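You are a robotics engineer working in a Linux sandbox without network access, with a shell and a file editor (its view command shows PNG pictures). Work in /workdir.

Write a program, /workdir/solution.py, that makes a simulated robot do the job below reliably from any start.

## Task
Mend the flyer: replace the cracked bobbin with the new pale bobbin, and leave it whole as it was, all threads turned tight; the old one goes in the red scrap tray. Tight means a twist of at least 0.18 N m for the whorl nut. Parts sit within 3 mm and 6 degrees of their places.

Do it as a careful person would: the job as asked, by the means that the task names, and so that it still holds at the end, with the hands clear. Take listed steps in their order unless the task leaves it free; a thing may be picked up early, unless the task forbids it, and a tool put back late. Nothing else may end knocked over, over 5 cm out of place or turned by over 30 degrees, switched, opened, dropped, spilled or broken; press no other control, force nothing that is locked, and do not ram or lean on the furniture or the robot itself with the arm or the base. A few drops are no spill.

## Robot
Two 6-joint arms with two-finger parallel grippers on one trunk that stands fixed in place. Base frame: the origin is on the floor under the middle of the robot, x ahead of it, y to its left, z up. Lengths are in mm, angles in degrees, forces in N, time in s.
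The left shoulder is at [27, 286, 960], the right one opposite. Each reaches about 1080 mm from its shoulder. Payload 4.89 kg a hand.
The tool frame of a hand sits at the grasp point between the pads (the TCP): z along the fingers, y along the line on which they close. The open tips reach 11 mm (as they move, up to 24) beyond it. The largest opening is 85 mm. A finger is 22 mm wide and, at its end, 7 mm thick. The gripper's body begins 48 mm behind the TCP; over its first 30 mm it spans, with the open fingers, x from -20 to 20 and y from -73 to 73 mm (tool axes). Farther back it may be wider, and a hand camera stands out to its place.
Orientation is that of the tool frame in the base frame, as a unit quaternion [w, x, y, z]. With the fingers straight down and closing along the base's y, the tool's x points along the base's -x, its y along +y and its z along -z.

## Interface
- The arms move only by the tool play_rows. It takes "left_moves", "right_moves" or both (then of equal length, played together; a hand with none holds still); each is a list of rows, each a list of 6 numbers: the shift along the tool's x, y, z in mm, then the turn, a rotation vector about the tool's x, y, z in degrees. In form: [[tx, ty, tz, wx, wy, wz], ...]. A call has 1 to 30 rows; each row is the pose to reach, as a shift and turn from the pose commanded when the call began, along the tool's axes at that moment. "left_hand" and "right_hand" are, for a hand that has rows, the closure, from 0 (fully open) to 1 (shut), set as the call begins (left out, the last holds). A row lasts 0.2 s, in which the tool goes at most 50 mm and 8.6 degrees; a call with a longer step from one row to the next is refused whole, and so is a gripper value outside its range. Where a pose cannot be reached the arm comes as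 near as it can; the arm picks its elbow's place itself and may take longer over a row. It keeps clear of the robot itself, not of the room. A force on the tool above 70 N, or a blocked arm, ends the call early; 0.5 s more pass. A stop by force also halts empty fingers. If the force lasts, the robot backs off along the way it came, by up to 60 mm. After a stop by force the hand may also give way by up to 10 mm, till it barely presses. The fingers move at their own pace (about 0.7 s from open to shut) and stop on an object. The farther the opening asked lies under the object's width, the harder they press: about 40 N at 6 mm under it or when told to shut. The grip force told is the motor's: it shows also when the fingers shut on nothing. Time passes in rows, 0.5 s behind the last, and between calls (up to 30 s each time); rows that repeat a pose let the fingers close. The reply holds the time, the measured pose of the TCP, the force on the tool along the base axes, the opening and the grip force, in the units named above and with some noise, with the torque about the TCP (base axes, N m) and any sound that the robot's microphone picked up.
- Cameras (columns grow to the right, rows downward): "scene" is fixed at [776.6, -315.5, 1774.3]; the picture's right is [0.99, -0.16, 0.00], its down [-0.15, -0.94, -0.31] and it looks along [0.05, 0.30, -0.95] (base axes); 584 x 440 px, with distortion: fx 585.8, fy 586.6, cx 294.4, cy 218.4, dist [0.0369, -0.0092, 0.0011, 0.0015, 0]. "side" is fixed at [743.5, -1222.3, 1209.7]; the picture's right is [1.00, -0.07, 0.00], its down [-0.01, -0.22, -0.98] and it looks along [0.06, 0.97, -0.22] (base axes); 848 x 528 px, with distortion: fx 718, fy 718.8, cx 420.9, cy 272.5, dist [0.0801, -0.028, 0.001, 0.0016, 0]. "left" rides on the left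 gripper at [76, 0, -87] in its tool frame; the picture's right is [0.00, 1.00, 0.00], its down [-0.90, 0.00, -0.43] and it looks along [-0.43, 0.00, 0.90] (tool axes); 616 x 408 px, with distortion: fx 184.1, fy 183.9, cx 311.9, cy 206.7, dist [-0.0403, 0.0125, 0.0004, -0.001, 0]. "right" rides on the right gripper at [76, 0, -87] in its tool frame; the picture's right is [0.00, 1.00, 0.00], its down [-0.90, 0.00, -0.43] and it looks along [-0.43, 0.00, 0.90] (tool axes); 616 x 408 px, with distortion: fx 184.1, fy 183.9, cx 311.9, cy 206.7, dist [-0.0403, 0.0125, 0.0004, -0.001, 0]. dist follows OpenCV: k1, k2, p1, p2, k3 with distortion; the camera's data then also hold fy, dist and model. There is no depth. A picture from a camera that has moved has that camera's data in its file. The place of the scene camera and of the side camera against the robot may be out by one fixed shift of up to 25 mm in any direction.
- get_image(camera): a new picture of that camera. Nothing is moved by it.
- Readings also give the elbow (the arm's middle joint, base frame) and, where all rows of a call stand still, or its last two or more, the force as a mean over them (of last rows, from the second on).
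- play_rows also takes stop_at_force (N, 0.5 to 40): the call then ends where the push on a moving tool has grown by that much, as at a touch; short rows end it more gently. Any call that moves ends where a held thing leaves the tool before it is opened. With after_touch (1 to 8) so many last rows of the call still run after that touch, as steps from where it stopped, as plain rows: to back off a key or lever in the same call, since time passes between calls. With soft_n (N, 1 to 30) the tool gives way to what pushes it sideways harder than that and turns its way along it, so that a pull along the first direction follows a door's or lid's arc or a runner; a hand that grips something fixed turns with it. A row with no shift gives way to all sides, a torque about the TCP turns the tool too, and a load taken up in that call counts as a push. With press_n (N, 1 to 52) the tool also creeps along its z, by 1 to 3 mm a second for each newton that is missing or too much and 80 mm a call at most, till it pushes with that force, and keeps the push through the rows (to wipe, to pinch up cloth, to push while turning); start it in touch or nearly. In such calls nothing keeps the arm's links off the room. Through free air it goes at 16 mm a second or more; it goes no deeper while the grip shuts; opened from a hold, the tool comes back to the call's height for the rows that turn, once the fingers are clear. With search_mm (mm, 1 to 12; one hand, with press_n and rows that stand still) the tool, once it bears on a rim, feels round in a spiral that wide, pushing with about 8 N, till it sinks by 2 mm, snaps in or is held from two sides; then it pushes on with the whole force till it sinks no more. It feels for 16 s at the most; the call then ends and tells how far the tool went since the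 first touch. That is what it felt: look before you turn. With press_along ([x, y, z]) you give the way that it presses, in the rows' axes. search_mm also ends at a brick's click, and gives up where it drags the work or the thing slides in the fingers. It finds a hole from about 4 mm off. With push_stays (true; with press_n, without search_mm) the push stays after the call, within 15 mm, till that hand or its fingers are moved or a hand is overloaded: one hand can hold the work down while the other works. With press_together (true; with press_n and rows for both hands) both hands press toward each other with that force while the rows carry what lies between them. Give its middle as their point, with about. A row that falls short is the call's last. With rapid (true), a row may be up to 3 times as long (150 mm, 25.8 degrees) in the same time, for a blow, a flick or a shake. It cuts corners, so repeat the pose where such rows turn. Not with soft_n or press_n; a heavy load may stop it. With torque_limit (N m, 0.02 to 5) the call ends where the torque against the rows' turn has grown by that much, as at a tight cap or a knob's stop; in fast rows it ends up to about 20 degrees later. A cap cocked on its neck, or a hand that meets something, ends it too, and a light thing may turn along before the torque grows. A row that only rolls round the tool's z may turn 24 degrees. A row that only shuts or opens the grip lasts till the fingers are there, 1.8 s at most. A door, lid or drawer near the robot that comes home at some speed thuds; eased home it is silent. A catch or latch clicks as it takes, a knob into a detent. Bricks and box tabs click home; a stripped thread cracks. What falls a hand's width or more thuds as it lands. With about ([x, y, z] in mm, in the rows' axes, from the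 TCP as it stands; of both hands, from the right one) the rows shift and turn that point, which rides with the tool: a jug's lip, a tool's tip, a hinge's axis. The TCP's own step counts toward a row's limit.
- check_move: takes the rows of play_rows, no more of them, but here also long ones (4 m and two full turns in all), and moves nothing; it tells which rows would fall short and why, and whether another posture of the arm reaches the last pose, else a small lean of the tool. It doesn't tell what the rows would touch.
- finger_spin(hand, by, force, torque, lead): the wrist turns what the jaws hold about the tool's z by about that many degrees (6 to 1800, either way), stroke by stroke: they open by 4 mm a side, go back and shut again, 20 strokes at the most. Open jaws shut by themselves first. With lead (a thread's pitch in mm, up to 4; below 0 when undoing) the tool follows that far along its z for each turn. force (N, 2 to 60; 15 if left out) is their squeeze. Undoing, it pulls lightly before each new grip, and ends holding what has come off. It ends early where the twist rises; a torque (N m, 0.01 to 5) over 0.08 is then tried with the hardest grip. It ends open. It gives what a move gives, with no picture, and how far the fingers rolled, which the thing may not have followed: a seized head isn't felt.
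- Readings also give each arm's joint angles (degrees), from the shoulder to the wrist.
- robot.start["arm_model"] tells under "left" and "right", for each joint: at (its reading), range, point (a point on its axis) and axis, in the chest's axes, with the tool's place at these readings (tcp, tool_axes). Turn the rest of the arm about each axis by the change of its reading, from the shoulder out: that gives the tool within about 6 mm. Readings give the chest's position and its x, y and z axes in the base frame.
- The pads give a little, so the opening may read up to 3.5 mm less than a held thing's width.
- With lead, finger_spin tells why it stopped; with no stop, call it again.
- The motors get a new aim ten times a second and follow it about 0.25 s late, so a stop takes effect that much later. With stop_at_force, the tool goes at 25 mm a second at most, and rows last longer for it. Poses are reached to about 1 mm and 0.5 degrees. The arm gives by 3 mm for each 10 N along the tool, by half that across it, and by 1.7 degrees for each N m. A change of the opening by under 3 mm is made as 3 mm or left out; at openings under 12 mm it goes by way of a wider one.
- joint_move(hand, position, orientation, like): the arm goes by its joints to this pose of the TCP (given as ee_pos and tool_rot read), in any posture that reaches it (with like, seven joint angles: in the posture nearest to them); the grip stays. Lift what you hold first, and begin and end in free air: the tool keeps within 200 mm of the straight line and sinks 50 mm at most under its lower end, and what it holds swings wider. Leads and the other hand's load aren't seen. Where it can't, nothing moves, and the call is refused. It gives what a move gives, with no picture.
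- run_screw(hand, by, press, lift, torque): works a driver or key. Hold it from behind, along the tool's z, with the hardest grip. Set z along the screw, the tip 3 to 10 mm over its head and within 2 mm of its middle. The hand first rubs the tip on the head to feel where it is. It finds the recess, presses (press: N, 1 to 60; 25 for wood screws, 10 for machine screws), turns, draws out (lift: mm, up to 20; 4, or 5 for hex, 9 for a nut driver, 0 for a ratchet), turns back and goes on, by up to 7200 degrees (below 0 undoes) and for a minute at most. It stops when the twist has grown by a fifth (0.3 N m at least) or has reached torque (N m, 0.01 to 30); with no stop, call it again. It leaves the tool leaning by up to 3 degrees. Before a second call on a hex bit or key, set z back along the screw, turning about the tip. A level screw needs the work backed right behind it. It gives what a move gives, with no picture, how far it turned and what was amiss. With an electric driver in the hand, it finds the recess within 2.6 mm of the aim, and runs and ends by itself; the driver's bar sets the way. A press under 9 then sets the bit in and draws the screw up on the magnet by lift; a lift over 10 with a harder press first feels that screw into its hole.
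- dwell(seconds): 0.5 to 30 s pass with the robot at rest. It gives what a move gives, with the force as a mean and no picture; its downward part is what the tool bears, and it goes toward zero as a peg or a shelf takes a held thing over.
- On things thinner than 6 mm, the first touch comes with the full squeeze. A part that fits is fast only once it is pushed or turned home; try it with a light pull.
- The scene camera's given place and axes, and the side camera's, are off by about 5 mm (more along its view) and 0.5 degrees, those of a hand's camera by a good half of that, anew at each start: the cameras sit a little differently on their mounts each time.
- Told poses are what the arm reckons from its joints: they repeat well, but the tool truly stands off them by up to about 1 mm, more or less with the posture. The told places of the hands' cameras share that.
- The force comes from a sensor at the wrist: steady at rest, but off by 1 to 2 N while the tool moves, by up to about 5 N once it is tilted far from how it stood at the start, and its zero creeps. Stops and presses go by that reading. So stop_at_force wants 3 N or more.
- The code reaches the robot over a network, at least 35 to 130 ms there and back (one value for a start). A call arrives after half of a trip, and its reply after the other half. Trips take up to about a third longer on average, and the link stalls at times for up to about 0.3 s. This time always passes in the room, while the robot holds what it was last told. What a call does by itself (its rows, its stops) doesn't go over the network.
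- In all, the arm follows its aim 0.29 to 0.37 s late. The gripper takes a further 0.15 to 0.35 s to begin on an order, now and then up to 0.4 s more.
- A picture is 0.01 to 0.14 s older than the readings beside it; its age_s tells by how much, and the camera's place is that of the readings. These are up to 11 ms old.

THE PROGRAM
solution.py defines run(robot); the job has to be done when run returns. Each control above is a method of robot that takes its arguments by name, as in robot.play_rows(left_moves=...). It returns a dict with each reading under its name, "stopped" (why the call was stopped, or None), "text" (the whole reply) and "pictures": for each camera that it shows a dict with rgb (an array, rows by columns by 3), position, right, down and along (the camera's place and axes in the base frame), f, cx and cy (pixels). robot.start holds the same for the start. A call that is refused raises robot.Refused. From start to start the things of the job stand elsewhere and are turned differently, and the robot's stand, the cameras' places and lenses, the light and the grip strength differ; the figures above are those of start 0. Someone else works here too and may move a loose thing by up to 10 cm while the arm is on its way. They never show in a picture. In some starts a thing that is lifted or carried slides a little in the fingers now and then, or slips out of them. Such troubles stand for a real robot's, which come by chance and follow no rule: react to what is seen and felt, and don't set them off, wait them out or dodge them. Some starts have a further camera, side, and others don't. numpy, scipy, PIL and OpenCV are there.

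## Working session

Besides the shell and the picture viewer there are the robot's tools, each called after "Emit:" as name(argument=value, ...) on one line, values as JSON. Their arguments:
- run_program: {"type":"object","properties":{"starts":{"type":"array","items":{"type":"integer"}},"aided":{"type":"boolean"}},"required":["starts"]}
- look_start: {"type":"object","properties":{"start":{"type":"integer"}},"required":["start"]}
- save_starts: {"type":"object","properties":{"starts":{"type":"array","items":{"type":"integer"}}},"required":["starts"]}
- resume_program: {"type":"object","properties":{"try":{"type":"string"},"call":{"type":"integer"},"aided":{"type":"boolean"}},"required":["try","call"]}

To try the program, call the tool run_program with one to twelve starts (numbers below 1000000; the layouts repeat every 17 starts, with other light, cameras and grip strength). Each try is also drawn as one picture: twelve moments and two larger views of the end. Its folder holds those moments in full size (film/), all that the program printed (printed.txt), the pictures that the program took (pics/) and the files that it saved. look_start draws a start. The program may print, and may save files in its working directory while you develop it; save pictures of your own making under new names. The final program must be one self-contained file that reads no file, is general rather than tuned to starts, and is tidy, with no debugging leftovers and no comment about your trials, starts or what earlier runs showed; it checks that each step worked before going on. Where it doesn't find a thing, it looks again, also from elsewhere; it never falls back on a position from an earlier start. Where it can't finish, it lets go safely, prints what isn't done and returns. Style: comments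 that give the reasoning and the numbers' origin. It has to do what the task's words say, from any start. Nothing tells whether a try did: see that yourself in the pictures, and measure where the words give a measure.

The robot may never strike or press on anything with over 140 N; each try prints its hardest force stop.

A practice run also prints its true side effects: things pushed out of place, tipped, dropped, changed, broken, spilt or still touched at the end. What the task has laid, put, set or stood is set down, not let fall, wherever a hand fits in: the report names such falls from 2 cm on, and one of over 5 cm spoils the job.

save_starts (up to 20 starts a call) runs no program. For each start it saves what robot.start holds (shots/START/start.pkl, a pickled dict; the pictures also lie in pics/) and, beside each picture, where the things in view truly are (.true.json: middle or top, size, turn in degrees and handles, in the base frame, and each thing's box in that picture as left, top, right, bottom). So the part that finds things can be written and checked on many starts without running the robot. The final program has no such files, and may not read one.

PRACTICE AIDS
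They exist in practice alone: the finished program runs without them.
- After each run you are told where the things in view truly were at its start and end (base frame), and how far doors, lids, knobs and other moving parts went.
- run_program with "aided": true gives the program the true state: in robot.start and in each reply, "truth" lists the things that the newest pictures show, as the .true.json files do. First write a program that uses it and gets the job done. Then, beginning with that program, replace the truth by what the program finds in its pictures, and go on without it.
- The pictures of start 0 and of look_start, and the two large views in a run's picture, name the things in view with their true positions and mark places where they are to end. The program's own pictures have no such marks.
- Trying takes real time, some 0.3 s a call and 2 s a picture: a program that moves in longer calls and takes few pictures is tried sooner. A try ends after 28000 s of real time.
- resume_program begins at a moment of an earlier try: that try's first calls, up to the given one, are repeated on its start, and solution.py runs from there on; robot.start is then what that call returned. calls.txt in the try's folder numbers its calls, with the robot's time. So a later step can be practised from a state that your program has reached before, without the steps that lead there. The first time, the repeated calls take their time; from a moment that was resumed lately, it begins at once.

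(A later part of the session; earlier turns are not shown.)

```bash
cd /workdir && cat src/b_hand.py
```

```text
# -------------------------------------------------------------------------------------- moving

def finger_reach(gap):
    """How far the fingertips stand beyond the TCP; they swing forward as they close."""
    return float(np.interp(gap, [0, 26, 40, 56, 70, 85], [23.8, 23.6, 22.4, 19.7, 16.2, 10.8]))


def gripper_pieces(gap):
    """Corners of the gripper's convex pieces in the tool frame: two pads, two links, the body."""
    tip, inner = finger_reach(gap), gap / 2
    pad = list(product((-11, 11), (inner, inner + 7), (tip, tip - 38)))
    link = [(x * side, y, z) for side in (-1, 1) for x, y, z in (
        (11, inner + 8, tip - 12), (13, inner + 22, tip - 40), (13, inner, tip - 38),
        (20, max(inner + 31, 62), -55), (20, 73, -78), (20, 10, -78))]
    body = np.array(list(product((-20, 20), (-40, 40), (-48, -78))))
    return [np.array(piece) * (1, side, 1) for piece in (pad, link) for side in (-1, 1)] + [body]


@lru_cache
def hand_spheres(gap):
    """The whole hand as spheres (x, y, z, radius) in the tool frame."""
    points = np.vstack([(piece[:, None] + piece).reshape(-1, 3) / 2 for piece in gripper_pieces(gap)])
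    housing = [(0, 0, -120, 45), (0, 0, -155, 45), (0, 0, -190, 45), (45, 0, -110, 20)]
    housing += [(*36 * bearing(angle)[:2], -86, 10) for angle in range(0, 360, 20)]
    camera = [(76, y, -97, 22) for y in (-22, 0, 22)]
    return np.vstack([np.pad(np.unique(points, axis=0), ((0, 0), (0, 1))), housing, camera])


def tool_pose(pose, held, closing):
    """The tool's position and rotation at which a part, held so, is at pose."""
    def frame(axis, across):
        normal = unit(np.cross(axis, across))
        return np.column_stack([axis, np.cross(normal, axis), normal])

    rotation = frame(pose.axis, closing) @ frame(held.axis, np.eye(3)[1]).T
    return pose.centre - rotation @ held.centre, rotation


class Hand:
    """One arm with its gripper and camera."""
    # The lengths of the links, from the arm model.
    UPPER_ARM, FOREARM, SIDEWAYS, KNUCKLE, TOOL = 425.0, 392.0, 134.0, 100.0, 242.0
    ROLL_LIMIT = 166.0      # the last joint turns 175 either way
    OPEN = 85.0

    def __init__(self, robot, side):
        self.robot, self.side, self.reply = robot, side, robot.start
        self.sign = 1 if side == "left" else -1
        self.shoulder = np.add(robot.start["chest position"], robot.start["arm_model"][side]["point"][0])
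        self.mount, self.calibrated = np.zeros(6), False
        self.load, self.held = None, None       # the part in the fingers, and its pose in the tool frame

    def reading(self, name):
        return np.array(self.reply[f"{self.side}_{name}"], float)

    @property
    def position(self):
        return self.reading("ee_pos")

    @property
    def rotation(self):
        return Rotation.from_quat(np.roll(self.reading("tool_rot"), -1)).as_matrix()

    @property
    def gap(self):
        return float(self.reading("finger_gap"))

    @property
    def load_pose(self):
        return Pose(self.position + self.rotation @ self.held.centre, self.rotation @ self.held.axis)

    def hold(self, part, pose):
        """Note that the fingers have shut on the part, which is at pose."""
        self.load = part
        self.held = Pose((pose.centre - self.position) @ self.rotation, pose.axis @ self.rotation)
        self.check_load()

    def check_load(self):
        part = self.load
        if part and (abs(self.gap - 2 * part.radius) > 5 or self.reading("grip_force") < 5
                     or "left the tool" in (self.reply["stopped"] or "")):
            self.load = None
            raise Setback(f"the {part.name} is not in the fingers")

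    def wrist(self, position, pointing):
        """The wrist's three joints, from the tool back, and the axis of the middle one.

        That axis shrinks from unit length to zero as the wrist nears its singular posture.
        """
        last = position - self.TOOL * pointing
        swing = np.degrees(np.arcsin(min(1.0, self.SIDEWAYS / apart(last, self.shoulder))))
        across = bearing(azimuth(last - self.shoulder) + self.sign * swing + 90)
        bend = np.cross(pointing, across)
        middle = last - self.KNUCKLE * unit(bend)
        return np.array([last, middle, middle + self.sign * self.SIDEWAYS * across]), bend

    def arm_spheres(self, position, pointing):
        """Wrist and forearm as spheres (x, y, z, radius), with a good margin; the elbow is up."""
        joints, _ = self.wrist(position, pointing)
        span = np.linalg.norm(self.shoulder - joints[2])
        back = (self.shoulder - joints[2]) / span
        cos = (self.FOREARM ** 2 + span ** 2 - self.UPPER_ARM ** 2) / (2 * self.FOREARM * span)
        forearm = cos * back + np.sqrt(1 - cos ** 2) * unit(UP - back[2] * back)
        return np.array([(*point, 85) for point in [*joints, *(joints[2] + np.outer([90, 180], forearm))]])

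    def slack(self, position, pointing=-UP):
        """How far the arm is there from being stretched, folded up, singular or at the other's shoulder."""
        joints, bend = self.wrist(position, pointing)
        span = np.linalg.norm(joints[2] - self.shoulder)
        return min(self.UPPER_ARM + self.FOREARM - span, span - 190, 1000 * (np.linalg.norm(bend) - 0.45),
                   apart([position, joints[0]], self.shoulder * (1, -1, 1)).min() - 350)

    def roll(self, position, rotation):
        """The last joint's angle at a pose, about the tool's z."""
        bend = self.wrist(position, rotation[:, 2])[1]
        return float(np.degrees(np.arctan2(bend @ rotation[:, 1], -bend @ rotation[:, 0])))

    def rolled(self, position, roll, pointing=-UP):
        """The rotation with that angle; at 0 the camera is on the side of the shoulder."""
        back = -unit(self.wrist(position, pointing)[1])
        x = Rotation.from_rotvec(roll * pointing, degrees=True).apply(back)
        return np.column_stack([x, np.cross(pointing, x), pointing])

    def within_reach(self, position, ceiling):
        """The nearest place at that height where the hand can point straight down and rise to ceiling."""
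        outward = bearing(azimuth(position - self.shoulder))
        places = (position + shift * outward for shift in sorted(range(-900, 400, 10), key=abs))
        return next(place for place in places
                    if min(self.slack(place), self.slack(at_height(place, ceiling))) > 15)

    def play(self, rows, gap=None, **options):
        """Play rows; True if a touch or a torque that was asked for has ended them."""
        options[f"{self.side}_moves"] = np.asarray(rows, float).tolist()
        if gap is not None:
            options[f"{self.side}_hand"] = float(np.clip(1 - gap / self.OPEN, 0, 1))
        self.reply = self.robot.play_rows(**options)
        self.check_load()
        stopped = self.reply["stopped"]
        if stopped and "asked" not in stopped:
            raise Snag(f"the {self.side} arm was stopped: {stopped}")
        return bool(stopped)

    def grip(self, gap):
        self.load = None
        self.play([np.zeros(6)], gap)

    def move(self, position, rotation=None, step=45.0, **options):
        """Go in a straight line; True if a touch has ended the move.

        The last joint goes straight from its angle to the new one, so it never meets its limits.
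        """
        start, before = self.position, self.rotation
        after = before if rotation is None else rotation
        swing = Rotation.align_vectors([after[:, 2]], [before[:, 2]])[0].as_rotvec()
        rolls = self.roll(start, before), self.roll(position, after)
        for rows in count(int(np.linalg.norm(position - start) / step) + 1):
            shares = np.linspace(0, 1, rows + 1)
            points = start + np.outer(shares, position - start)
            pointing = Rotation.from_rotvec(np.outer(shares, swing)).apply(before[:, 2])
            frames = Rotation.from_matrix(
                list(map(self.rolled, points, np.interp(shares, (0, 1), rolls), pointing)))
            if np.degrees((frames[:-1].inv() * frames[1:]).magnitude()).max() < 8.4:
                break
            if rows > 300:
                raise Stuck(f"the {self.side} arm has no smooth way to {position.round()}")
        for first in range(0, rows, 20):        # 20 rows turn by less than half a turn
            these, origin = slice(first + 1, first + 21), frames[first].inv()
            if self.play(np.hstack([origin.apply(points[these] - points[first]),
                                    (origin * frames[these]).as_rotvec(degrees=True)]), **options):
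                return True
            if np.linalg.norm(self.position - points[these][-1]) > 8:
                raise Setback(f"the {self.side} arm fell short of {position.round()}")
        return False

    def settle(self, position, rotation, **options):
        """Move, and take out the error that a long move leaves."""
        self.move(position, rotation, **options)
        if np.linalg.norm(self.position - position) > 0.5:
            self.move(position, rotation)

    def feel(self, position, rotation=None, step=2.0, force=4.0):
        """Creep toward a place; True at a touch. Rows of 2 mm overrun it by 3 mm, or 10 N."""
        return self.move(position, rotation, step, stop_at_force=force)

    def push(self, depth):
        """Aim deeper along the fingers, and stand still for a mean of the force: 2 to 3 N for each mm."""
        self.play([(0, 0, depth, 0, 0, 0)] * 2)

    def twist(self, angle, step=23.6, lead=0.0, **options):
        """Roll about the tool's z, and advance by lead for each turn; True if a torque has ended it."""
        rows = int(np.ceil(abs(angle) / step))
        each = np.array([0, 0, lead / 360, 0, 0, 1]) * angle / max(rows, 1)
        return any(self.play(np.outer(range(1, min(30, rows - done) + 1), each), **options)
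                   for done in range(0, rows, 30))

    def look(self, past_load=True):
        """A view from the hand's camera, without the gripper and, if wanted, without its load."""
        view = View(self.robot.get_image(camera=self.side)["pictures"][self.side], self.mount)
        for piece in gripper_pieces(self.gap):
            view.mask(self.position + piece @ self.rotation.T)
        if self.load and past_load:
            view.mask(self.load.outline(self.load_pose, view.eye)[0])
        return view
```

```bash
cd /workdir && cat src/c_bench.py
```

```text
# ------------------------------------------------------------------------------- the workplace

class Bench:
    """What is known of the workplace, and the choices that follow from it."""

    def __init__(self, board, flyer, tray):
        self.board, self.flyer, self.tray = board, flyer, tray
        # The heights of the parts on the spindle, and the poses of the others.
        self.stack, self.loose = {part: part.seat for part in (OLD_BOBBIN, SPACER, WHORL, NUT)}, {}
        self.snags = []     # where a hand was as it met something

    @classmethod
    def seen_in(cls, view):
        """The bench if the view shows board, flyer and tray, else None."""
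        middle = view.eye + view.axes[2] * (WORK_HEIGHT - view.eye[2]) / view.axes[2][2]
        board = find_box(view, BLUE, BOARD_SIZE, middle, 450, range(0, 180, 2))
        if not board:
            return None
        flyer, tray = (find_box(view, colour, size, board.top + size[2] * UP, 380, range(0, 180, 4),
                                lambda points: board.inset(points) > 0)
                       for colour, size in ((WOOD, BLOCK_SIZE), (RED, TRAY_SIZE)))
        if not (flyer and tray):
            return None
        bench = cls(board, flyer, tray)
        _, pose = search_part(view, NEW_BOBBIN, board.top, 400, [UP], lambda _: bench.level)
        if pose:
            bench.loose[NEW_BOBBIN] = pose
        return bench

    @property
    def level(self):
        return self.board.top[2]

    def set_level(self, level):
        rise = level - self.level
        for point in [self.board.top, self.flyer.top, self.tray.top] + [p.centre for p in self.loose.values()]:
            point[2] += rise

    def on_spindle(self, height):
        return at_height(self.flyer.top, self.level + height)

    def seat(self, part):
        return Pose(self.on_spindle(part.seat), UP)

    @property
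    def poses(self):
        return {part: Pose(self.on_spindle(height), UP) for part, height in self.stack.items()} | self.loose

    def forget(self, part):
        self.stack.pop(part, None)
        self.loose.pop(part, None)

    def remember(self, part, pose):
        if apart(pose.centre, self.flyer.top) < part.bore:
            self.stack[part] = max(part.seat, pose.centre[2] - self.level)
        else:
            self.loose[part] = pose

    def floor(self, points, margin=0.0):
        """The height of block, tray floor, board or table under the points."""
        over = [box.inset(points) > -margin for box in (self.flyer, self.tray, self.board)]
        return self.level + np.select(over, [BLOCK_SIZE[2], TRAY_FLOOR, 0], -BOARD_SIZE[2])

    def resting(self, part, point, axis=UP, above=0.0):
        return Pose(at_height(point, self.floor(point) + part.depth_below(axis) + above), axis)

    def room(self, points, but=None):
        """The distance of the points from all that stands on the board, but for one part."""
        fixed = [Box(self.on_spindle(top), self.flyer.yaw, size).distance(points) for top, size in FLYER_BULK]
        walls = np.maximum(np.abs(self.tray.inset(points) - 2) - 2, points[..., 2] - self.tray.top[2])
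        parts = [part.distance(pose, points) for part, pose in self.poses.items() if part is not but]
        return np.min(fixed + [walls] + parts, axis=0)

    def before_leaflet(self, points, part, centre):
        """The distance of the points from the leaflet, wherever it may stand.

        It stands 25 mm or more behind the board, and behind the part, and leans back by 25 degrees.
        """
        back = self.board.axes[1] * np.sign(self.board.axes[1] @ self.board.top)
        foot = max(self.board.top @ back + BOARD_SIZE[1] / 2 + 25, centre @ back + part.radius + 4)
        lean = np.radians(25)
        return (foot - points @ back) * np.cos(lean) + (points[..., 2] - self.level) * np.sin(lean)

    def in_sight(self, points, eye):
        rays = points[:, None] + np.arange(6.0, 220, 4)[:, None] * unit(eye - points)[:, None]
        return self.room(rays).min(axis=1) > 0

    def track(self, box, colour, views):
        """Follow a box, which may have been moved by 100 mm; False if the views don't show it."""
        found = (find_box(view, colour, box.size, box.top, 130, box.yaw + np.arange(-40, 41, 4))
                 for view in views)
        rough = next(filter(None, found), None)
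        if not rough:
            return False

        def moved(change):
            return Box(rough.top + (*change[:2], 0), rough.yaw + change[2], box.size)

        fine = moved(fit_edges(views, lambda change, view: moved(change).outline(),
                               lambda change, view, points: self.in_sight(points, view.eye),
                               np.array([10, 10, 5]), (5, 3, 1.5, 1.5)))
        box.top, box.yaw = fine.top, fine.yaw
        return True

    def news(self, part, before, now):
        """The places where the part's colour has turned up between two views, the largest first."""
        grid = self.board.top + square_grid(600, 2)
        grid[..., 2] = self.floor(grid) + part.half
        changed = (np.abs(cv2.blur(now.tint - before.tint, (3, 3))) > (0.07, 0.07, 0.15)).any(axis=2)
        fresh = (changed & (now.likeness(part.colour) > 0.3)) * now.open
        plan = cv2.morphologyEx(now.read(fresh, now.project(grid)), cv2.MORPH_OPEN, np.ones((3, 3)))
        _, _, stats, middles = cv2.connectedComponentsWithStats(cv2.dilate(plan, np.ones((7, 7))))
        largest = 1 + np.argsort(-stats[1:, cv2.CC_STAT_AREA])
        places = [grid[int(row), int(column)] for column, row in middles[largest]]
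        return [place for place in places
                if all(apart(place, pose.centre) > other.radius for other, pose in self.loose.items())]

    def possible(self, part, pose):
        """Whether something could bear the part there (unlike its picture on the leaflet), and no
        other part is known to be in that place."""
        support = min(self.room(pose.centre), pose.centre[2] - self.floor(pose.centre, part.radius))
        return (support < np.hypot(part.radius, part.half) + 3
                and all(other.distance(there, pose.centre) > 0 for other, there in self.poses.items()))

    def find(self, part, views, near):
        """The part's pose, if two of the views agree on it within 30 mm of near; else None."""
        level, rough, floors = [], [], [self.floor]
        if apart(near, self.flyer.top) < 40:        # it may hang on the spindle, or lie on the stack
            rough += [self.seat(part), best_along(views, part, self.seat(part), UP, range(0, 110, 2))]
            level += rough
            floors += [lambda _, top=self.level + height + other.half: top
                       for other, height in self.stack.items()]
        for view in views:
            for floor in floors:
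                level += guess_part(view, part, near, 30, part.resting_axes(), floor)
            # One view leaves open how high a propped part lies: the others settle that.
            guesses = guess_part(view, part, near, 30, part.resting_axes() + part.leaning_axes(), self.floor, 2.5)
            rough += [best_along(views, part, pose, view.eye - pose.centre, range(-30, 50, 2)) for pose in guesses]
        # Mostly it lies level. A pose in which it is propped on something must fit clearly better.
        fitted = ([(1.0, fit_resting(views, part, pose)) for pose in level]
                  + [(0.88, fit_part(views, part, pose, 10 * np.eye(3), 0.2 * np.eye(3), (4, 2.5, 1.5)))
                     for pose in rough])
        _, found = best_of((credit * sorted(match_part(view, part, pose)[0] for view in views)[-2], pose)
                           for credit, pose in fitted if self.possible(part, pose))
        if found and part.reversible and found.axis[2] < 0:
            return Pose(found.centre, -found.axis)
        return found

    def free_spot(self, part, hands):
        """A spot on the board with room around it, off the edges and in reach of the hands."""
        spots = self.board.top + square_grid(350, 15).reshape(-1, 3)
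        spots = spots[self.board.inset(spots) > 45]
        slack = np.array([min(hand.slack(spot + height * UP) for hand in hands for height in (20, 285))
                          for spot in spots])
        room = np.min([self.room(spots + 4 * UP, part)] + [apart(spots, snag) for snag in self.snags], axis=0)
        merit = (np.minimum(room, 110) + 3 * np.minimum(room, 70) + 3 * np.minimum(slack, 20)
                 + 0.6 * np.minimum(self.board.inset(spots), 130) - 0.1 * apart(spots, self.flyer.top))
        return spots[merit.argmax()]

    def way_out(self, part):
        """The level shift that takes a part farthest from what is around it."""
        pose = self.loose[part]
        ways = 35 * np.array([bearing(angle) for angle in range(0, 360, 15)])
        points = pose.centre + np.linspace(0.3, 1, 4)[:, None, None] * ways
        room = np.minimum(self.room(points, part), self.before_leaflet(points, part, pose.centre))
        room = np.minimum(room, np.abs(self.board.inset(points)))
        return ways[room.sum(axis=0).argmax()]

    def ease(self, hand, part, pose, position, rotation, shut=False):
        """How well the hand can get to a tool pose at the part: the more the better; 0 if not."""
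        pointing, roll = rotation[:, 2], hand.roll(position, rotation)
        back = position - STANDOFF * pointing
        way = [position, (position + back) / 2, back, at_height(back, max(back[2], self.travel_height(part)))]
        slack = min(hand.slack(place, pointing) for place in way)
        if slack < 12 or abs(roll) > Hand.ROLL_LIMIT:
            return 0.0
        gaps = [0] if shut else [part.opening, 2 * part.radius - 3]
        shape = np.vstack([hand_spheres(gap) for gap in gaps])
        spheres = np.vstack([np.column_stack([place + shape[:, :3] @ rotation.T, shape[:, 3]]) for place in way]
                            + [hand.arm_spheres(place, pointing) for place in way])
        # A loaded hand has to make do with the hold it has got; it lowers its load by feel.
        points, radii = spheres[:, :3], spheres[:, 3] + (-2 if hand.load else 2.2)
        room = min(np.minimum(self.room(points, part), self.before_leaflet(points, part, pose.centre)) - radii)
        room -= 4 * sum(apart(snag, position) < 30 for snag in self.snags)
        if min(room, (points[:, 2] - radii - self.floor(points, 2)).min()) < 0:
            return 0.0
        # It also turns as little as it can; an empty hand leaves its wrist the most play.
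        wanted = hand.roll(hand.position, hand.rotation) if hand.load else 0
        return min(room, 25) + min(slack, 200) / 20 + (360 - abs(roll - wanted)) / 20

    def approach(self, hand, part, pose, held):
        """The best tool pose for the part at pose, held so, or None. The fingers close level."""
        upright = abs(pose.axis[2]) > 0.999
        closings = range(0, 360, 15) if upright else azimuth(pose.axis) + np.array([-90, 90])
        choices = [tool_pose(pose, held, bearing(closing)) for closing in closings]
        ease = [self.ease(hand, part, pose, *choice) if choice[1][2, 2] < -0.4 else 0 for choice in choices]
        return choices[np.argmax(ease)] if max(ease) > 0 else None

    def plan(self, part, goals, hands, steepest=180):
        """A hand, a hold and one of the goals such that the part can be taken and put there."""
        pose = self.poses[part]
        for hand, held in product(hands, holds(part, pose.lean, steepest)):
            if self.approach(hand, part, pose, held):
                for goal in goals:
                    if self.approach(hand, part, goal, held):
                        return hand, held, goal
        return None

    def travel_height(self, load=None):
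        """The height of the TCP at which the hand and its load pass over the spindle."""
        return self.level + SPINDLE_TIP + max(60, 25 + 2 * load.half if load else 0)


def holds(part, lean=0.0, steepest=180):
    """Ways to hold a part that leans so, as its pose in the tool frame; upright fingers first.

    A hand that leans keeps its lower corner off the floor by taking the rim with that corner.
    """
    pitches = sorted(range(-steepest, steepest + 1, 10), key=lambda pitch: abs(abs(pitch) - lean))
    for pitch, bite, shift in product(pitches, (part.bite, part.bite / 3), (0, -6, 6)):
        axis = np.array([np.sin(np.radians(pitch)), 0, -np.cos(np.radians(pitch))])
        rim = np.array([shift, 0, finger_reach(2 * part.radius) - bite])
        yield Pose(rim - part.rim * axis, axis)
```

```bash
cd /workdir && sed -n 1,380p src/d_job.py
```

```text
# ------------------------------------------------------------------------------------- the job

class Job:
    """The steps of the job. The main hand does all work at the spindle."""

    def __init__(self, robot):
        self.robot = robot
        self.hands = [Hand(robot, side) for side in ("right", "left")]      # the main hand first
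        self.out = list(self.hands)                                         # those that aren't parked
        self.bench, self.first_scene = None, None

    @property
    def main(self):
        return self.hands[0]

    # Getting about

    def travel(self, hand, position, rotation=None, gap=None, alone=True):
        """Go up, across and down to a pose, once the other hand is out of the way."""
        if alone:
            self.park(but=hand)
        if hand not in self.out:
            self.out.append(hand)
        height = self.bench.travel_height(hand.load) if self.bench else hand.position[2]
        rotation = hand.rolled(position, 0) if rotation is None else rotation
        if hand.position[2] < height - 3:
            hand.move(at_height(hand.position, height))
        hand.move(at_height(position, max(height, position[2])), rotation, gap=gap)
        if position[2] < height:
            hand.move(position, rotation)

    def park(self, but=None):
        for hand in [hand for hand in self.out if hand is not but]:
            self.travel(hand, PARKED * (1, hand.sign, 1), alone=False)
            self.out.remove(hand)

    def viewpoint(self, hand, position):
        return hand.within_reach(position, self.bench.travel_height() if self.bench else position[2])

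    def look_from(self, hand, position):
        self.travel(hand, self.viewpoint(hand, position), gap=Hand.OPEN)
        return hand.look()

    def look_around(self, hand, position):
        """Four views from around a place: the camera stands 76 mm off the wrist's axis."""
        position = self.viewpoint(hand, position)
        self.travel(hand, position, hand.rolled(position, -135), Hand.OPEN)
        views = [hand.look()]
        for _ in range(3):
            hand.twist(90)
            views.append(hand.look())
        return views

    # Finding things

    def scene(self, mount):
        self.park()
        return View(self.robot.get_image(camera="scene")["pictures"]["scene"], mount)

    def wide_views(self):
        """Views of the whole workplace: the scene camera's, then the hands' from several places."""
        self.first_scene = self.scene(np.zeros(6))
        yield self.first_scene
        for (x, y), hand in product(((450, 150), (650, 350), (400, 500), (650, 0)), self.hands):
            yield self.look_from(hand, np.array([x, y * hand.sign, PARKED[2]]))

    def survey(self):
        """Find the things, feel the height of the board and calibrate the main hand's camera."""
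        bench = self.bench = next(filter(None, map(Bench.seen_in, self.wide_views())), None)
        if not bench:
            raise Stuck("the board with the flyer and the tray is nowhere to be seen")
        self.hands.sort(key=lambda hand: -hand.slack(bench.on_spindle(SPINDLE_TIP + 25)))
        hand, seeming = self.main, bench.board.top.copy()
        spot = bench.free_spot(None, [hand]) + finger_reach(0) * UP
        self.travel(hand, spot + 30 * UP, gap=0)
        if not hand.feel(spot - 50 * UP):
            raise Stuck("the board is not where it seems to be")
        bench.set_level(hand.position[2] - finger_reach(0))
        self.calibrate(hand)
        # The scene camera stands off its told place by as much as it has misplaced the board.
        self.first_scene.mount[:3] = self.first_scene.axes @ (bench.board.top - seeming)
        if NEW_BOBBIN not in bench.loose:
            self.locate(NEW_BOBBIN)

    def calibrate(self, hand):
        """Find how the camera truly sits on the hand, from the flyer as it is seen from all sides.

        The main hand does so first, and finds the flyer's exact place with it.
        """
        bench, first = self.bench, hand is self.main
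        views = [self.look_from(hand, bench.on_spindle(300))]
        if first:
            if not bench.track(bench.flyer, WOOD, views):
                self.find_again(bench.flyer, WOOD, "flyer")
        views += self.look_around(hand, bench.on_spindle(SPINDLE_TIP + 30))
        flyer, mount = bench.flyer, hand.mount

        def model(change, view):
            block = Box(flyer.top + change[6:9], flyer.yaw + change[9], BLOCK_SIZE)
            nut = Pose(bench.on_spindle(NUT.seat) + (*change[6:8], 0), UP)
            return [np.vstack(pair) for pair in zip(
                block.outline(), NUT.circles(nut, view.eye, [(NUT.half, NUT.radius), (NUT.half, NUT.bore)]))]

        def shown(change, view, points):
            return np.where(points[:, 2] > bench.level + NUT.seat, first, bench.in_sight(points, view.eye))

        spread = np.array([3, 3, 3, 0.3, 0.3, 0.3] + ([5, 5, 1, 3] if first else [0.01] * 4))
        change = fit_edges(views, model, shown, spread, (7, 5, 4, 2.5, 1.5, 1.5), lambda c: mount + c[:6])
        hand.mount, hand.calibrated = mount + change[:6], True
        if first:
            flyer.top, flyer.yaw = flyer.top + (*change[6:8], 0), flyer.yaw + change[9]
            for view in views:
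                view.mount = hand.mount
            if np.median([match_part(view, NUT, bench.seat(NUT)) for view in views]) < LIKELY:
                raise Stuck("the flyer's nut is not where it should be")
            bench.track(bench.board, BLUE, views)

    def find_again(self, box, colour, name):
        """Look for a box from above its last place, and then from farther off."""
        above = at_height(box.top, self.bench.travel_height())
        if not (self.bench.track(box, colour, [self.look_from(self.main, above)])
                or self.bench.track(box, colour, self.look_around(self.main, above + 100 * UP))):
            raise Stuck(f"the {name} is nowhere to be seen")

    def views_of(self, part, near, closely):
        """Views from around a place where the part may be, by a hand that gets there."""
        bench = self.bench
        above = at_height(near, bench.level + SPINDLE_TIP + 30)
        hand = min(self.hands, key=lambda hand: max(60, apart(self.viewpoint(hand, above), above)))
        if not hand.calibrated:
            self.calibrate(hand)
        low = self.viewpoint(hand, at_height(near, bench.level + 110 + 2 * part.half))
        hub = low + 70 * UP     # as the wrist turns, the hand sweeps 100 mm around this point
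        if closely and min(bench.room(hub), bench.before_leaflet(hub, part, near)) > 100:
            above = low
        views = self.look_around(hand, above)
        for box, colour in ((bench.flyer, WOOD), (bench.tray, RED)):
            if apart(box.top, hand.position) < 150:
                bench.track(box, colour, views)
        return views

    def hints(self, part):
        """Places where a lost part may be: under the hand, where the scene has changed, and
        wherever else something looks like it."""
        bench, last = self.bench, self.out[-1].position
        yield bench.flyer.top if apart(last, bench.flyer.top) < 60 else last
        yield from bench.news(part, self.first_scene, self.scene(self.first_scene.mount))[:4]
        places = [bench.board.top + (along, across, 0) @ bench.board.axes
                  for along, across in product((-280, 0, 280), (-110, 110))]
        for near in sorted([bench.flyer.top] + places, key=lambda place: apart(place, last)):
            _, pose = best_of(search_part(view, part, near, 170, part.resting_axes(), bench.floor)
                              for view in self.views_of(part, near, closely=False))
            if pose:
                yield pose.centre

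    def locate(self, part):
        """Find a part that has fallen or been moved."""
        bench = self.bench
        bench.forget(part)
        for near in self.hints(part):
            views = self.views_of(part, near, closely=True)
            pose = bench.find(part, views, near)
            if pose and apart(pose.centre, near) > 25:      # it may have been cut off by the area's edge
                pose = bench.find(part, views, pose.centre)
            if pose:
                bench.remember(part, pose)
                return
        raise Stuck(f"the {part.name} is nowhere to be seen")

    def watch_flyer(self, hand):
        if not self.bench.track(self.bench.flyer, WOOD, [hand.look()]):
            raise Setback("the flyer is not under the hand")

    def watch_part(self, hand, part, pose):
        """The pose of a part that lies just before the fingers, from a new picture."""
        view = hand.look()
        ways_up = [pose.axis] if part.reversible else [pose.axis, -pose.axis]
        _, seen = best_of(search_part(view, part, pose.centre, 30, [axis],
                                      lambda _, axis=axis: pose.centre[2] - part.depth_below(axis))
                          for axis in ways_up)
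        if not seen:
            raise Setback(f"the {part.name} is not where it was")
        return seen

    # Taking and putting

    def approach(self, hand, part, pose, held):
        choice = self.bench.approach(hand, part, pose, held)
        if not choice:
            raise Setback(f"the hand has no room with the {part.name}")
        return choice

    def pick(self, hand, part, held):
        """Take a part. False if it turns out to lie the other way up, which needs another plan."""
        bench = self.bench
        if not hand.calibrated:
            self.calibrate(hand)
        pose = bench.poses[part]
        position, rotation = self.approach(hand, part, pose, held)
        hover = position - STANDOFF * rotation[:, 2]
        if part in bench.stack:
            self.travel(hand, at_height(hover, bench.travel_height()), rotation, part.opening)
            self.watch_flyer(hand)
        else:
            self.travel(hand, hover, rotation, part.opening)
            bench.loose[part] = self.watch_part(hand, part, pose)
            if bench.loose[part].axis @ pose.axis < 0:
                return False
        pose = bench.poses[part]
        position, rotation = tool_pose(pose, held, rotation[:, 1])
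        hand.move(position - STANDOFF * rotation[:, 2], rotation)
        if hand.feel(position, rotation, step=4, force=5):
            raise Snag(f"the fingers met something on their way to the {part.name}")
        if part is NUT and part in bench.stack:
            self.unscrew()
        else:
            hand.grip(0)
            hand.hold(part, pose)
            if part in bench.loose:     # the fingers have pushed it to their middle
                hand.hold(part, fit_resting([hand.look(past_load=False)], part, pose))
                hand.move(position - STANDOFF * rotation[:, 2], step=15)
        bench.forget(part)
        return True

    def lift_off(self, hand):
        """Draw the load off the spindle, if it is on it, without lifting the flyer (10 N)."""
        bench, pose = self.bench, hand.load_pose
        rise = bench.level + SPINDLE_TIP + 5 + hand.load.half - pose.centre[2]
        if rise < 0 or apart(pose.centre, bench.flyer.top) > 10:
            return
        target = hand.position + rise * UP
        for _ in range(6):
            if not hand.feel(target, step=5, force=7):
                return
            target = target + 0.5 * unit(at_height(hand.reading("contact_force"), 0))
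        raise Stuck(f"the {hand.load.name} jams on the spindle")

    def let_go(self, hand, gap):
        hand.grip(gap)
        hand.move(hand.position - STANDOFF * hand.rotation[:, 2], step=15)

    def set_down(self, hand, goal):
        """Carry the load over a goal just above the floor, lower it till it touches and let go."""
        part = hand.load
        self.lift_off(hand)
        position, rotation = self.approach(hand, part, goal, hand.held)
        self.travel(hand, position - STANDOFF * rotation[:, 2], rotation)
        if hand.feel(position - 4 * UP, rotation, step=4):
            raise Snag(f"something is in the way of the {part.name}")
        if not hand.feel(position - 40 * UP, force=3):
            raise Setback(f"nothing bears the {part.name}")
        pose = self.bench.resting(part, hand.load_pose.centre, goal.axis)
        self.let_go(hand, part.opening)
        self.bench.loose[part] = self.watch_part(hand, part, pose)

    def hand_over(self, giver):
        """Pass the load to the other hand, which takes it from its top, with the fingers crosswise."""
        bench, part = self.bench, giver.load
        taker, held = next(hand for hand in self.hands if hand is not giver), next(holds(part))
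        if not taker.calibrated:
            self.calibrate(taker)
        best = (0, None, None, None)
        for heading, spin, side in product(range(30, 151, 10), range(0, 360, 45), (-1, 1)):
            pose = Pose(MEETING, bearing(heading * taker.sign))
            closing = Rotation.from_rotvec(spin * pose.axis, degrees=True).apply(UP)
            giving = tool_pose(pose, giver.held, closing)
            taking = tool_pose(pose, held, side * np.cross(pose.axis, closing))
            ease = min(bench.ease(giver, part, pose, *giving), bench.ease(taker, part, pose, *taking))
            best = max(best, (ease, pose, giving, taking), key=lambda entry: entry[0])
        ease, pose, giving, taking = best
        if not ease:
            raise Setback("the hands cannot meet")
        position, rotation = taking
        self.travel(giver, *giving)
        self.travel(taker, position + 120 * pose.axis, rotation, part.opening, alone=False)
        giver.settle(*giving)
        taker.move(position + 25 * pose.axis, rotation)
        if taker.feel(position, rotation):
            taker.move(position + 120 * pose.axis, rotation)
            raise Setback("the hands touched each other")
        taker.grip(0)
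        taker.hold(part, pose)
        giver.grip(part.opening)
        giver.move(giver.position - 120 * giver.rotation[:, 2], step=25)
        return taker

    def put_aside(self, hand):
        """Set the load down on a free spot: upright if the hand can, else with its top toward the arm."""
        bench, part = self.bench, hand.load
        spot = bench.free_spot(part, self.hands)
        best = 3 * UP + unit(hand.shoulder - spot)
        for axis in sorted(part.resting_axes() + [-UP], key=lambda axis: -axis @ best):
            goal = bench.resting(part, spot, axis, LANDING)
            if bench.approach(hand, part, goal, hand.held):
                self.set_down(hand, goal)
                return
        raise Stuck(f"there is no place for the {part.name}")

    def rearrange(self, part):
        """Bring a part that lies badly or far off a step nearer to standing in both hands' reach."""
        bench = self.bench
        spot, pose = bench.free_spot(part, self.hands), bench.poses[part]
        ends = [pose, Pose(pose.centre, -pose.axis)] if part.reversible and pose.lean > 45 else [pose]
        for axes, end in product(([UP], part.resting_axes()), ends):
            if part in bench.loose:
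                bench.loose[part] = end
            plan = bench.plan(part, [bench.resting(part, spot, axis, LANDING) for axis in axes], self.hands)
            if plan:
                hand, held, _ = plan
                if self.pick(hand, part, held):
                    upside_down = not part.reversible and held.axis[2] > 0.45
                    self.put_aside(self.hand_over(hand) if upside_down else hand)
                return
        self.drag_clear(part)
        self.locate(part)

    def drag_clear(self, part):
        """Press the shut fingers on a part that leaves them no room, and draw it into the open."""
        bench = self.bench
        if part not in bench.loose:
            raise Stuck("no hand can get at the spindle")
        pose, way = bench.loose[part], bench.way_out(part)
        column = pose.centre + np.outer(np.arange(50), UP)
        top = column[part.distance(pose, column) <= 0][-1]
        for lean, hand in product(np.radians([0, 15, 30, 45]), self.hands):
            pointings = [np.sin(lean) * bearing(angle) - np.cos(lean) * UP for angle in range(0, 360, 30)]
            choices = [(position, hand.rolled(position, roll, pointing)) for pointing in pointings
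                       for position in [top - finger_reach(0) * pointing] for roll in range(-150, 151, 30)]
            ease = [bench.ease(hand, part, pose, *choice, shut=True) for choice in choices]
            if max(ease) > 0:
                position, rotation = choices[np.argmax(ease)]
                self.travel(hand, position - STANDOFF * rotation[:, 2], rotation, 0)
                if hand.feel(position + 6 * rotation[:, 2], rotation):
                    hand.move(hand.position + way, step=3, press_n=6, press_along=list(-UP @ rotation))
                self.let_go(hand, 0)
                return
        raise Stuck(f"the {part.name} lies where no hand can take it")

    def fetch(self, part, goal, hands, exact=False):
        """Take a part so that it can be put at the goal; gives the hand that holds it.

        Only a part taken standing, by a hand that leans little, sits in the fingers exactly.
        """
        for _ in range(5):
            standing = self.bench.poses[part].lean < 1
            plan = (standing or not exact) and self.bench.plan(part, [goal], hands, 30 if exact else 60)
            if not plan:
                self.rearrange(part)
            elif self.pick(plan[0], part, plan[1]):
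                return plan[0]
        raise Stuck(f"the {part.name} cannot be taken the right way up")

    def follow_slide(self, hand):
        """Look whether the load has slid in the fingers, and if so, note where it sits now.

        Gives the line of sight, scaled to rise by 1 mm: a slide along it hardly shows.
        """
        view, part, pose = hand.look(past_load=False), hand.load, hand.load_pose
        forward, _, pointing = hand.rotation.T
        shifts = np.outer(np.arange(-8, 8.1, 0.5), forward)
        guesses = []
        for swing in range(-12, 13, 2) if part.half > part.radius else [0]:     # only a long part shows it
            axis = unit(pose.axis + np.radians(swing) * forward)
            centre = pose.centre + part.rim * (pose.axis - axis)
            match = match_part(view, part, Pose(centre, axis), shifts)
            guesses.append((match.max(), Pose(centre + shifts[match.argmax()], axis)))
        match, seen = max(guesses, key=lambda entry: entry[0])
        if match > match_part(view, part, pose)[0] + 0.08:
            hand.hold(part, fit_part([view], part, seen, [forward, pointing], [0.02 * forward], (2, 1.5)))
        return (view.eye - pose.centre) / (view.eye - pose.centre)[2]

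    def slide_on(self, hand, height):
        """Lower the load along the spindle till it bears at that height, and let go.

        The bores leave under 1 mm of play. Where the part catches on the spindle's tip or
        shoulder, it is lifted a little and tried in rings around that place.
        """
        bench, part = self.bench, hand.load
```

```bash
cd /workdir && sed -n '381,$p' src/d_job.py
```

```text
        self.lift_off(hand)
        position, rotation = self.approach(hand, part, bench.seat(part), hand.held)
        self.travel(hand, at_height(position, bench.travel_height(part)), rotation)
        self.watch_flyer(hand)
        on_tip = bench.on_spindle(SPINDLE_TIP + part.half)
        hand.move(*tool_pose(Pose(on_tip + 7 * UP, UP), hand.held, rotation[:, 1]))
        sight = self.follow_slide(hand)
        self.watch_flyer(hand)
        seated, rotation = tool_pose(Pose(bench.on_spindle(height), UP), hand.held, rotation[:, 1])
        rings = [radius * bearing(angle) for radius, step in ((0, 360), (0.9, 60), (1.8, 40), (2.7, 30))
                 for angle in range(0, 360, step)]
        tried, deepest, level = 0, np.inf, hand.position[2]
        while tried < len(rings):
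            aim = seated + rings[tried]
            hand.settle(at_height(aim, level), rotation)
            touched = (level > aim[2] + 8 and hand.feel(aim + 5 * UP, rotation, step=4, force=5)
                       or hand.feel(aim - 12 * UP, rotation, force=5))
            if not touched:
                raise Setback(f"the {part.name} has missed the spindle")
            depth, slid = hand.position[2], on_tip[2] - hand.load_pose.centre[2]
            if depth < seated[2] + 4:
                bench.stack[part] = height
                self.let_go(hand, part.opening)
                return
            if np.isinf(deepest) and 2.2 < abs(slid) < 6:   # the tip's height tells what the camera couldn't
                seated, deepest, tried = seated - slid * sight, depth, 0
            elif depth < deepest - 2:
                seated, deepest, tried = aim, depth, 1
            else:
                tried += 1
            level = depth + 2
            hand.move(at_height(hand.position, level))
        raise Setback(f"the {part.name} does not go onto the spindle")

    # The nut

    def grip_nut(self, roll):
        """Shut the fingers, which are above or around the nut, with the wrist at that roll.

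        Gives the upward force and the torque about the spindle that the wrist reads without load.
        """
        hand, pose = self.main, self.bench.poses[NUT]
        position = pose.centre + next(holds(NUT)).centre[2] * UP
        hand.twist(roll - hand.roll(hand.position, hand.rotation))
        if hand.feel(position, hand.rolled(position, roll), step=4, force=5):
            raise Setback("the fingers met something on their way to the whorl nut")
        idle = hand.reading("contact_force")[2], hand.reading("moment")[2]
        hand.grip(0)
        hand.hold(NUT, pose)
        return idle

    def thread_holds(self, idle_force):
        """Pull on the nut by 1 mm at a time, as the flyer weighs only 10 N; False if it comes along."""
        hand = self.main
        for rise in range(1, 5):
            hand.push(-1)
            if hand.reading("contact_force")[2] < idle_force - 2.5:
                hand.push(rise)
                return True
        return False

    def unscrew(self):
        """Turn the nut off, stroke by stroke, and end holding it."""
        hand, stack = self.main, self.bench.stack
        for stroke in range(12):
            idle_force, _ = self.grip_nut(STROKE / 2)
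            if stack[NUT] < NUT.seat + THREAD_LENGTH - 2:
                hand.push(HOLD_DOWN)
                hand.twist(-STROKE, lead=PITCH)
                hand.push(-HOLD_DOWN)
            elif stroke:    # one that has dropped back onto the thread's end may be free as it is
                # At that end it can jam and take the flyer along. Go slowly: a stop comes 0.3 s late.
                hand.twist(-STROKE, 9, PITCH, torque_limit=0.15)
            if not self.thread_holds(idle_force):
                return
            hand.grip(NUT.opening)
            stack[NUT] = min(stack[NUT] + PITCH * STROKE / 360, NUT.seat + THREAD_LENGTH)
        raise Stuck("the whorl nut does not come off")

    def screw_on(self):
        """Run the nut, which rests on the thread, down to the whorl and make it tight."""
        hand, stack, taken = self.main, self.bench.stack, False
        for _ in range(12):
            idle_force, _ = self.grip_nut(-STROKE / 2)
            # A light push lets the thread take. The last turns are slow, as a stop comes 0.3 s late.
            feed = {"lead": PITCH} if taken else {"press_n": 3}
            bears = hand.twist(STROKE, 12 if stack[NUT] > NUT.seat + 1.5 else 6, torque_limit=0.12, **feed)
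            taken = taken or self.thread_holds(idle_force)
            hand.grip(NUT.opening)
            if taken:
                stack[NUT] = max(stack[NUT] - PITCH * STROKE / 360, NUT.seat)
            if bears and self.tighten():
                return
        raise Setback("the whorl nut does not get tight")

    def tighten(self):
        """Turn on a little at a time; True once the nut holds the full torque."""
        hand = self.main
        _, idle_torque = self.grip_nut(0)
        torque = 0.0
        hand.push(HOLD_DOWN)
        for _ in range(40):
            hand.twist(1.5)
            torque = hand.reading("moment")[2] - idle_torque
            if torque >= TIGHT:
                print(f"The whorl nut is tight at {torque:.2f} N m.")
                break
        hand.push(-HOLD_DOWN)
        hand.grip(NUT.opening)
        return torque >= TIGHT

    # The steps

    def take_off(self, part):
        goal = self.bench.resting(part, self.bench.free_spot(part, [self.main]), UP, LANDING)
        self.set_down(self.fetch(part, goal, [self.main]), goal)

    def scrap(self, part):
        bench = self.bench
        self.find_again(bench.tray, RED, "scrap tray")
        goal = bench.resting(part, bench.tray.top, UP, LANDING)
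        hand = self.fetch(part, goal, self.hands)
        self.set_down(hand, goal)
        bench.track(bench.tray, RED, [hand.look()])
        if bench.tray.inset(bench.loose[part].centre) < part.radius:
            raise Setback(f"the {part.name} is not in the tray")

    def put_on(self, part):
        bench = self.bench
        hand = self.fetch(part, bench.seat(part), [self.main], exact=True)
        self.slide_on(hand, part.seat + (THREAD_LENGTH if part is NUT else 0))
        if part is NUT:
            self.screw_on()
        # A part that hangs on the spindle's shoulder feels as if it bore, and a nut on a
        # crossed thread gets tight as well. Both stand too high.
        views = self.look_around(hand, bench.on_spindle(SPINDLE_TIP + 30))
        bench.track(bench.flyer, WOOD, views)
        seat = bench.seat(part)
        seen = fit_part(views, part, best_along(views, part, seat, UP, range(-4, 20)), np.eye(3), [], (2, 1.5))
        print('SEATCHECK', part.name, (seen.centre - seat.centre).round(1), np.round([match_part(v, part, seen)[0] for v in views], 2))
        if abs(seen.centre[2] - seat.centre[2]) > 2.5:
            raise Setback(f"the {part.name} is not down in its place")

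    def free_hands(self):
        """Set down what a hand still holds, and draw empty fingers back."""
        for hand in sorted(self.out, key=lambda hand: bool(hand.load)):
            if hand.load:
                self.put_aside(hand)
            else:
                self.let_go(hand, hand.gap + (8 if hand.reading("grip_force") > 5 else 0))

    def persist(self, step, part):
        """Do a step; after a setback, find the part anew and try again."""
        for attempt in range(ATTEMPTS):
            try:
                if attempt:
                    self.free_hands()
                    self.locate(part)
                step(part)
                return
            except Setback as setback:
                print(f"Setback: {setback}.")
                place = self.out[-1].position
                if isinstance(setback, Snag) and apart(place, self.bench.flyer.top) > 45:
                    self.bench.snags.append(place)      # at the spindle there is no other way to try
        raise Stuck(f"{ATTEMPTS} tries with the {part.name} have failed")

    def give_up(self):
        """Let go safely: whatever is held is lowered till it bears, and the hands are parked."""
        for hand in list(self.out):
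            if hand.load:
                with suppress(Setback):
                    hand.feel(at_height(hand.position, self.bench.level), step=4)
                self.let_go(hand, hand.gap + 16)
        self.park()


def run(robot):
    job = Job(robot)
    steps = ([(job.take_off, part, "take off the") for part in (NUT, WHORL, SPACER)]
             + [(job.scrap, OLD_BOBBIN, "scrap the")]
             + [(job.put_on, part, "put on the") for part in (NEW_BOBBIN, SPACER, WHORL)]
             + [(job.put_on, NUT, "put on and tighten the")])
    try:
        job.survey()
        while steps:
            job.persist(*steps[0][:2])
            steps.pop(0)
        job.park()
        print("The flyer is mended, and the cracked bobbin is in the scrap tray.")
    except (Stuck, Setback, robot.Refused) as trouble:
        left = ", ".join(f"{words} {part.name}" for _, part, words in steps) or "park the hands"
        print(f"Stopped: {trouble}. Not done: {left}.")
        with suppress(Stuck, Setback, robot.Refused):
            job.give_up()
```

```bash
cd /workdir && cat dev/build.sh dev/harness.py dev/s_drop.py dev/ed.py dev/sum.sh dev/rec.sh; ls dev; ls runs | tail -30
```

```text
#!/bin/bash
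# build.sh [extra files appended]
cd /workdir; cat src/a_vision.py src/b_hand.py src/c_bench.py src/d_job.py > src/whole.py; cat src/whole.py "$@" > solution.py; python3 -m py_compile solution.py; wc -l solution.py


# ======================================================================= development harness
import sys as _sys, pickle as _pickle, time as _time, traceback as _tb, functools as _ft
_plain_run = run
class _Proxy:
    def __init__(s, robot):
        s.r = robot; s.start = robot.start; s.Refused = robot.Refused; s.log = []; s.T = {}; s.last = robot.start; s.n = 0; s.job = None; s.hook = None
        s.note(robot.start)
    def note(s, r):
        t = r.get('truth')
        if t: s.T.update({x['name']: x for x in (t['things'] if isinstance(t, dict) else t)})
    def who(s):
        f = _sys._getframe(2); n = []
        while f:
            if f.f_code.co_name not in ('w', 'play', 'run', 'persist', 'look'): n.append(f.f_code.co_name)
            f = f.f_back
        return '<'.join(n[:3])
    def play_rows(s, **kw):
        side = 'left' if 'left_moves' in kw else 'right'
        if s.hook: kw = s.hook(s, side, kw) or kw
        r = s.last = s.r.play_rows(**kw); s.n += 1; s.note(r)
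        extra = [l for l in r['text'].split('\n') if not l.startswith(('left_', 'right_', 'chest', 'clock', 'right joints', 'left joints', 'stopped in row'))]
        print(f"   . {s.n} t{r['clock']} {side[0]} {s.who()} n{len(kw[side+'_moves'])} p{r[side+'_ee_pos']} F{r[side+'_contact_force']} M{r[side+'_moment'][2]} gap{r[side+'_finger_gap']}/{r[side+'_grip_force']} j{r[side+'_joint angles'][6]}", (r['stopped'] or '')[:60], *extra)
        if r['stopped'] and 'asked' not in r['stopped']: print('STOP', r['stopped'])
        for l in extra:
            if 'short' in l or 'heard' in l: print('NOTE', s.n, s.who(), l[:300])
        return r
    def get_image(s, camera):
        r = s.r.get_image(camera=camera); s.n += 1; s.note(r)
        h = {x.side: x for x in s.job.hands}.get(camera)
        s.log.append(dict(n=s.n, tag=s.who(), cam=camera, pic=r['pictures'][camera], truth=dict(s.T), p=h and h.position, R=h and h.rotation, gap=h and h.gap, mount=h.mount if h else np.zeros(6),
                          bench=s.job.bench and [(b.top.copy(), b.yaw, b.size) for b in (s.job.bench.board, s.job.bench.flyer, s.job.bench.tray)]))
        return r
def _show(v):
    if isinstance(v, Part): return v.name
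    if isinstance(v, Pose): return f'Pose({v.centre.round(1)},{v.axis.round(2)})'
    if isinstance(v, Box): return f'Box({v.top.round(1)},{v.yaw:.1f})'
    if isinstance(v, Hand): return v.side
    if isinstance(v, (list, tuple)): return '[' + ','.join(filter(None, map(_show, v))) + ']'
    if isinstance(v, (View, Job, Bench)) or callable(v): return ''
    if isinstance(v, (np.ndarray, float)): return str(np.round(v, 2))
    return str(v)
def _trace(P, owner, name):
    f = getattr(owner, name)
    def w(*a, **k):
        n0 = P.n
        r = f(*a, **k)
        part = next((x for x in a if isinstance(x, Part)), None) or next((x.load for x in a if isinstance(x, Hand) and x.load), None)
        t = part and P.T.get(part.name)
        more = f"truth {t['centre']} {t['tilt']}" if t else ''
        if name == 'track': a = a[:2]
        if name == 'plan': a = (a[1], len(a[2]), *a[3:])
        if name == 'calibrate': more = f"mount {a[1].mount.round(2)} {_show(a[0].bench.flyer)} {_show(a[0].bench.board)} truth {P.T.get('whorl nut', {}).get('centre')}"
        if name in ('follow_slide', 'pick') and a[1].load: more += f' held {_show(a[1].held)} at {a[1].load_pose.centre.round(1)}'
        print(f"[{n0}-{P.n} t{P.last['clock']}] {name}{_show(a)} -> {_show(r)} {more}")
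        return r
    setattr(owner, name, w)
def _prepare(robot):
    _sys.stdout = open('out.txt', 'w', buffering=1); np.set_printoptions(suppress=True, linewidth=200)
    P = _Proxy(robot)
    init = Job.__init__
    def w(s, r): init(s, r); P.job = s
    Job.__init__ = w
    for n in 'calibrate watch_part pick set_down slide_on follow_slide locate drag_clear hand_over rearrange unscrew screw_on'.split(): _trace(P, Job, n)
    for n in 'track plan free_spot news find'.split(): _trace(P, Bench, n)
    return P
def run(robot):
    P = _prepare(robot); t0 = _time.process_time()
    P.hook = globals().get('_hook')
    try: globals().get('_scenario', _plain_run)(P)
    except Exception: _tb.print_exc(file=_sys.stdout); print('CRASH')
    finally:
        print('cpu', round(_time.process_time() - t0), 'calls', P.n, 'pics', len(P.log), 'clock', P.last['clock'])
        _pickle.dump(P.log, open('log.pkl', 'wb'))
# forced drops: open the fingers somewhere in the first carry of each step
import random as _random
_state = {'armed': False}
def _hook(P, side, kw):
    h = {x.side: x for x in P.job.hands}[side]
    who = [f.name for f in _tb.extract_stack()]
    if not (_state['armed'] and h.load) or 'rearrange' in who or 'put_aside' in who or 'travel' not in who: return
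    rows = kw[side + '_moves']; rng = _state['rng']
    if np.hypot(*(h.rotation @ rows[-1][:3])[:2]) < 30 and rng.random() < 0.7: return
    _state['armed'] = False
    k = rng.randrange(len(rows)); rows = np.array(rows)
    if k:
        P.r.play_rows(**{side + '_moves': rows[:k].tolist()})
    step = Rotation.from_rotvec(rows[k - 1][3:] if k else [0, 0, 0], degrees=True).inv().apply(rows[0][:3]) * 0.25
    print('FORCED DROP', h.load.name, (h.position + h.rotation @ rows[k][:3]).round())
    return {side + '_hand': max(0.0, 1 - (h.gap + 8) / 85), side + '_moves': [[*(step * i), 0, 0, 0] for i in (1, 2, 3, 4)]}
def _scenario(P):
    _state['rng'] = _random.Random(str(P.start['left_ee_pos']) + str(P.start['right_contact_force']) + SEED)
    job = Job(P); job.survey(); lost = set()
    for step, part in [(job.take_off, p) for p in (NUT, WHORL, SPACER)] + [(job.scrap, OLD_BOBBIN)] + [(job.put_on, p) for p in (NEW_BOBBIN, SPACER, WHORL, NUT)]:
        if part in lost: break
        _state['armed'] = True
        try: job.persist(step, part)
        except Stuck as e:
            print('STUCK', e); lost.add(part)
            if part in job.bench.stack or part is NEW_BOBBIN: break
            job.free_hands()
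    else:
        hand = job.main; _, idle = job.grip_nut(0); hand.push(4); M = []
        for i in range(16): hand.twist(-1.5); M.append(float(round(hand.reading('moment')[2] - idle, 2)))
        print('BREAKAWAY', M); hand.push(-4); job.let_go(hand, 50)
    job.give_up()
SEED = 'b'
A,B,C,D=['/workdir/src/'+n for n in('a_vision.py','b_hand.py','c_bench.py','d_job.py')]
def sub(p,a,b):
    s=open(p).read(); assert s.count(a)==1,(a,s.count(a)); open(p,'w').write(s.replace(a,b))
def between(p,a,z,b):
    s=open(p).read(); assert s.count(a)==1,(a,s.count(a)); i=s.index(a); j=s.index(z,i+1); open(p,'w').write(s[:i]+b+s[j:])
#!/bin/bash
for d in /workdir/runs/$1*; do echo "== ${d##*/}: $(grep -v '^   \.\|^\[\|^STOP' $d/out.txt | cut -c1-${2:-170} | sed 's/The flyer is mended.*/OK/; s/The whorl nut is tight at//' | tr '\n' '|') taps $(grep -c 'move<slide_on<put_on' $d/out.txt)"; done
#!/bin/bash
# recovery digest of one run folder
grep -v '^   \.' /workdir/runs/$1/out.txt | grep 'FORCED\|\] find\|\] news\|STUCK\|Setback\|drag\|hand_over\|BREAK\|tight\|Error\|Stuck\|CRASH\|^cpu\|rearr\|short\|Stopped' | grep -v 'is not in the fingers' | sed -E 's/ t[0-9.]+\]/]/; s/Pose\(//g; s/ +/ /g; s/\.0\b//g; s/(grooved|whorl|nylon) (whorl|nut|spacer)/\2/g; s/ bobbin//g; s/\[\],//' | cut -c1-${2:-150}
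base.py
build.sh
col.py
data.py
e1.py
e2.py
e3.py
e4.py
e5.py
e6.py
ed.py
geo.py
harness.py
mont.py
plans.py
rec.sh
replay.py
s_drop.py
sum.sh
t_box.py
t_fall.py
t_geo.py
t_hold.py
t_inv.py
t_part.py
t_plan.py
t_shape.py
t_slide.py
t_watch.py
011_start27
011_start28
012_start17
012_start18
012_start22
012_start23
012_start24
012_start25
012_start26
012_start27
013_start22
014_start22
015_start23
016_start22
016_start31
016_start32
016_start33
016_start34
016_start35
016_start36
016_start37
016_start38
017_start17
017_start19
017_start20
017_start21
017_start22
017_start28
017_start29
017_start30
```

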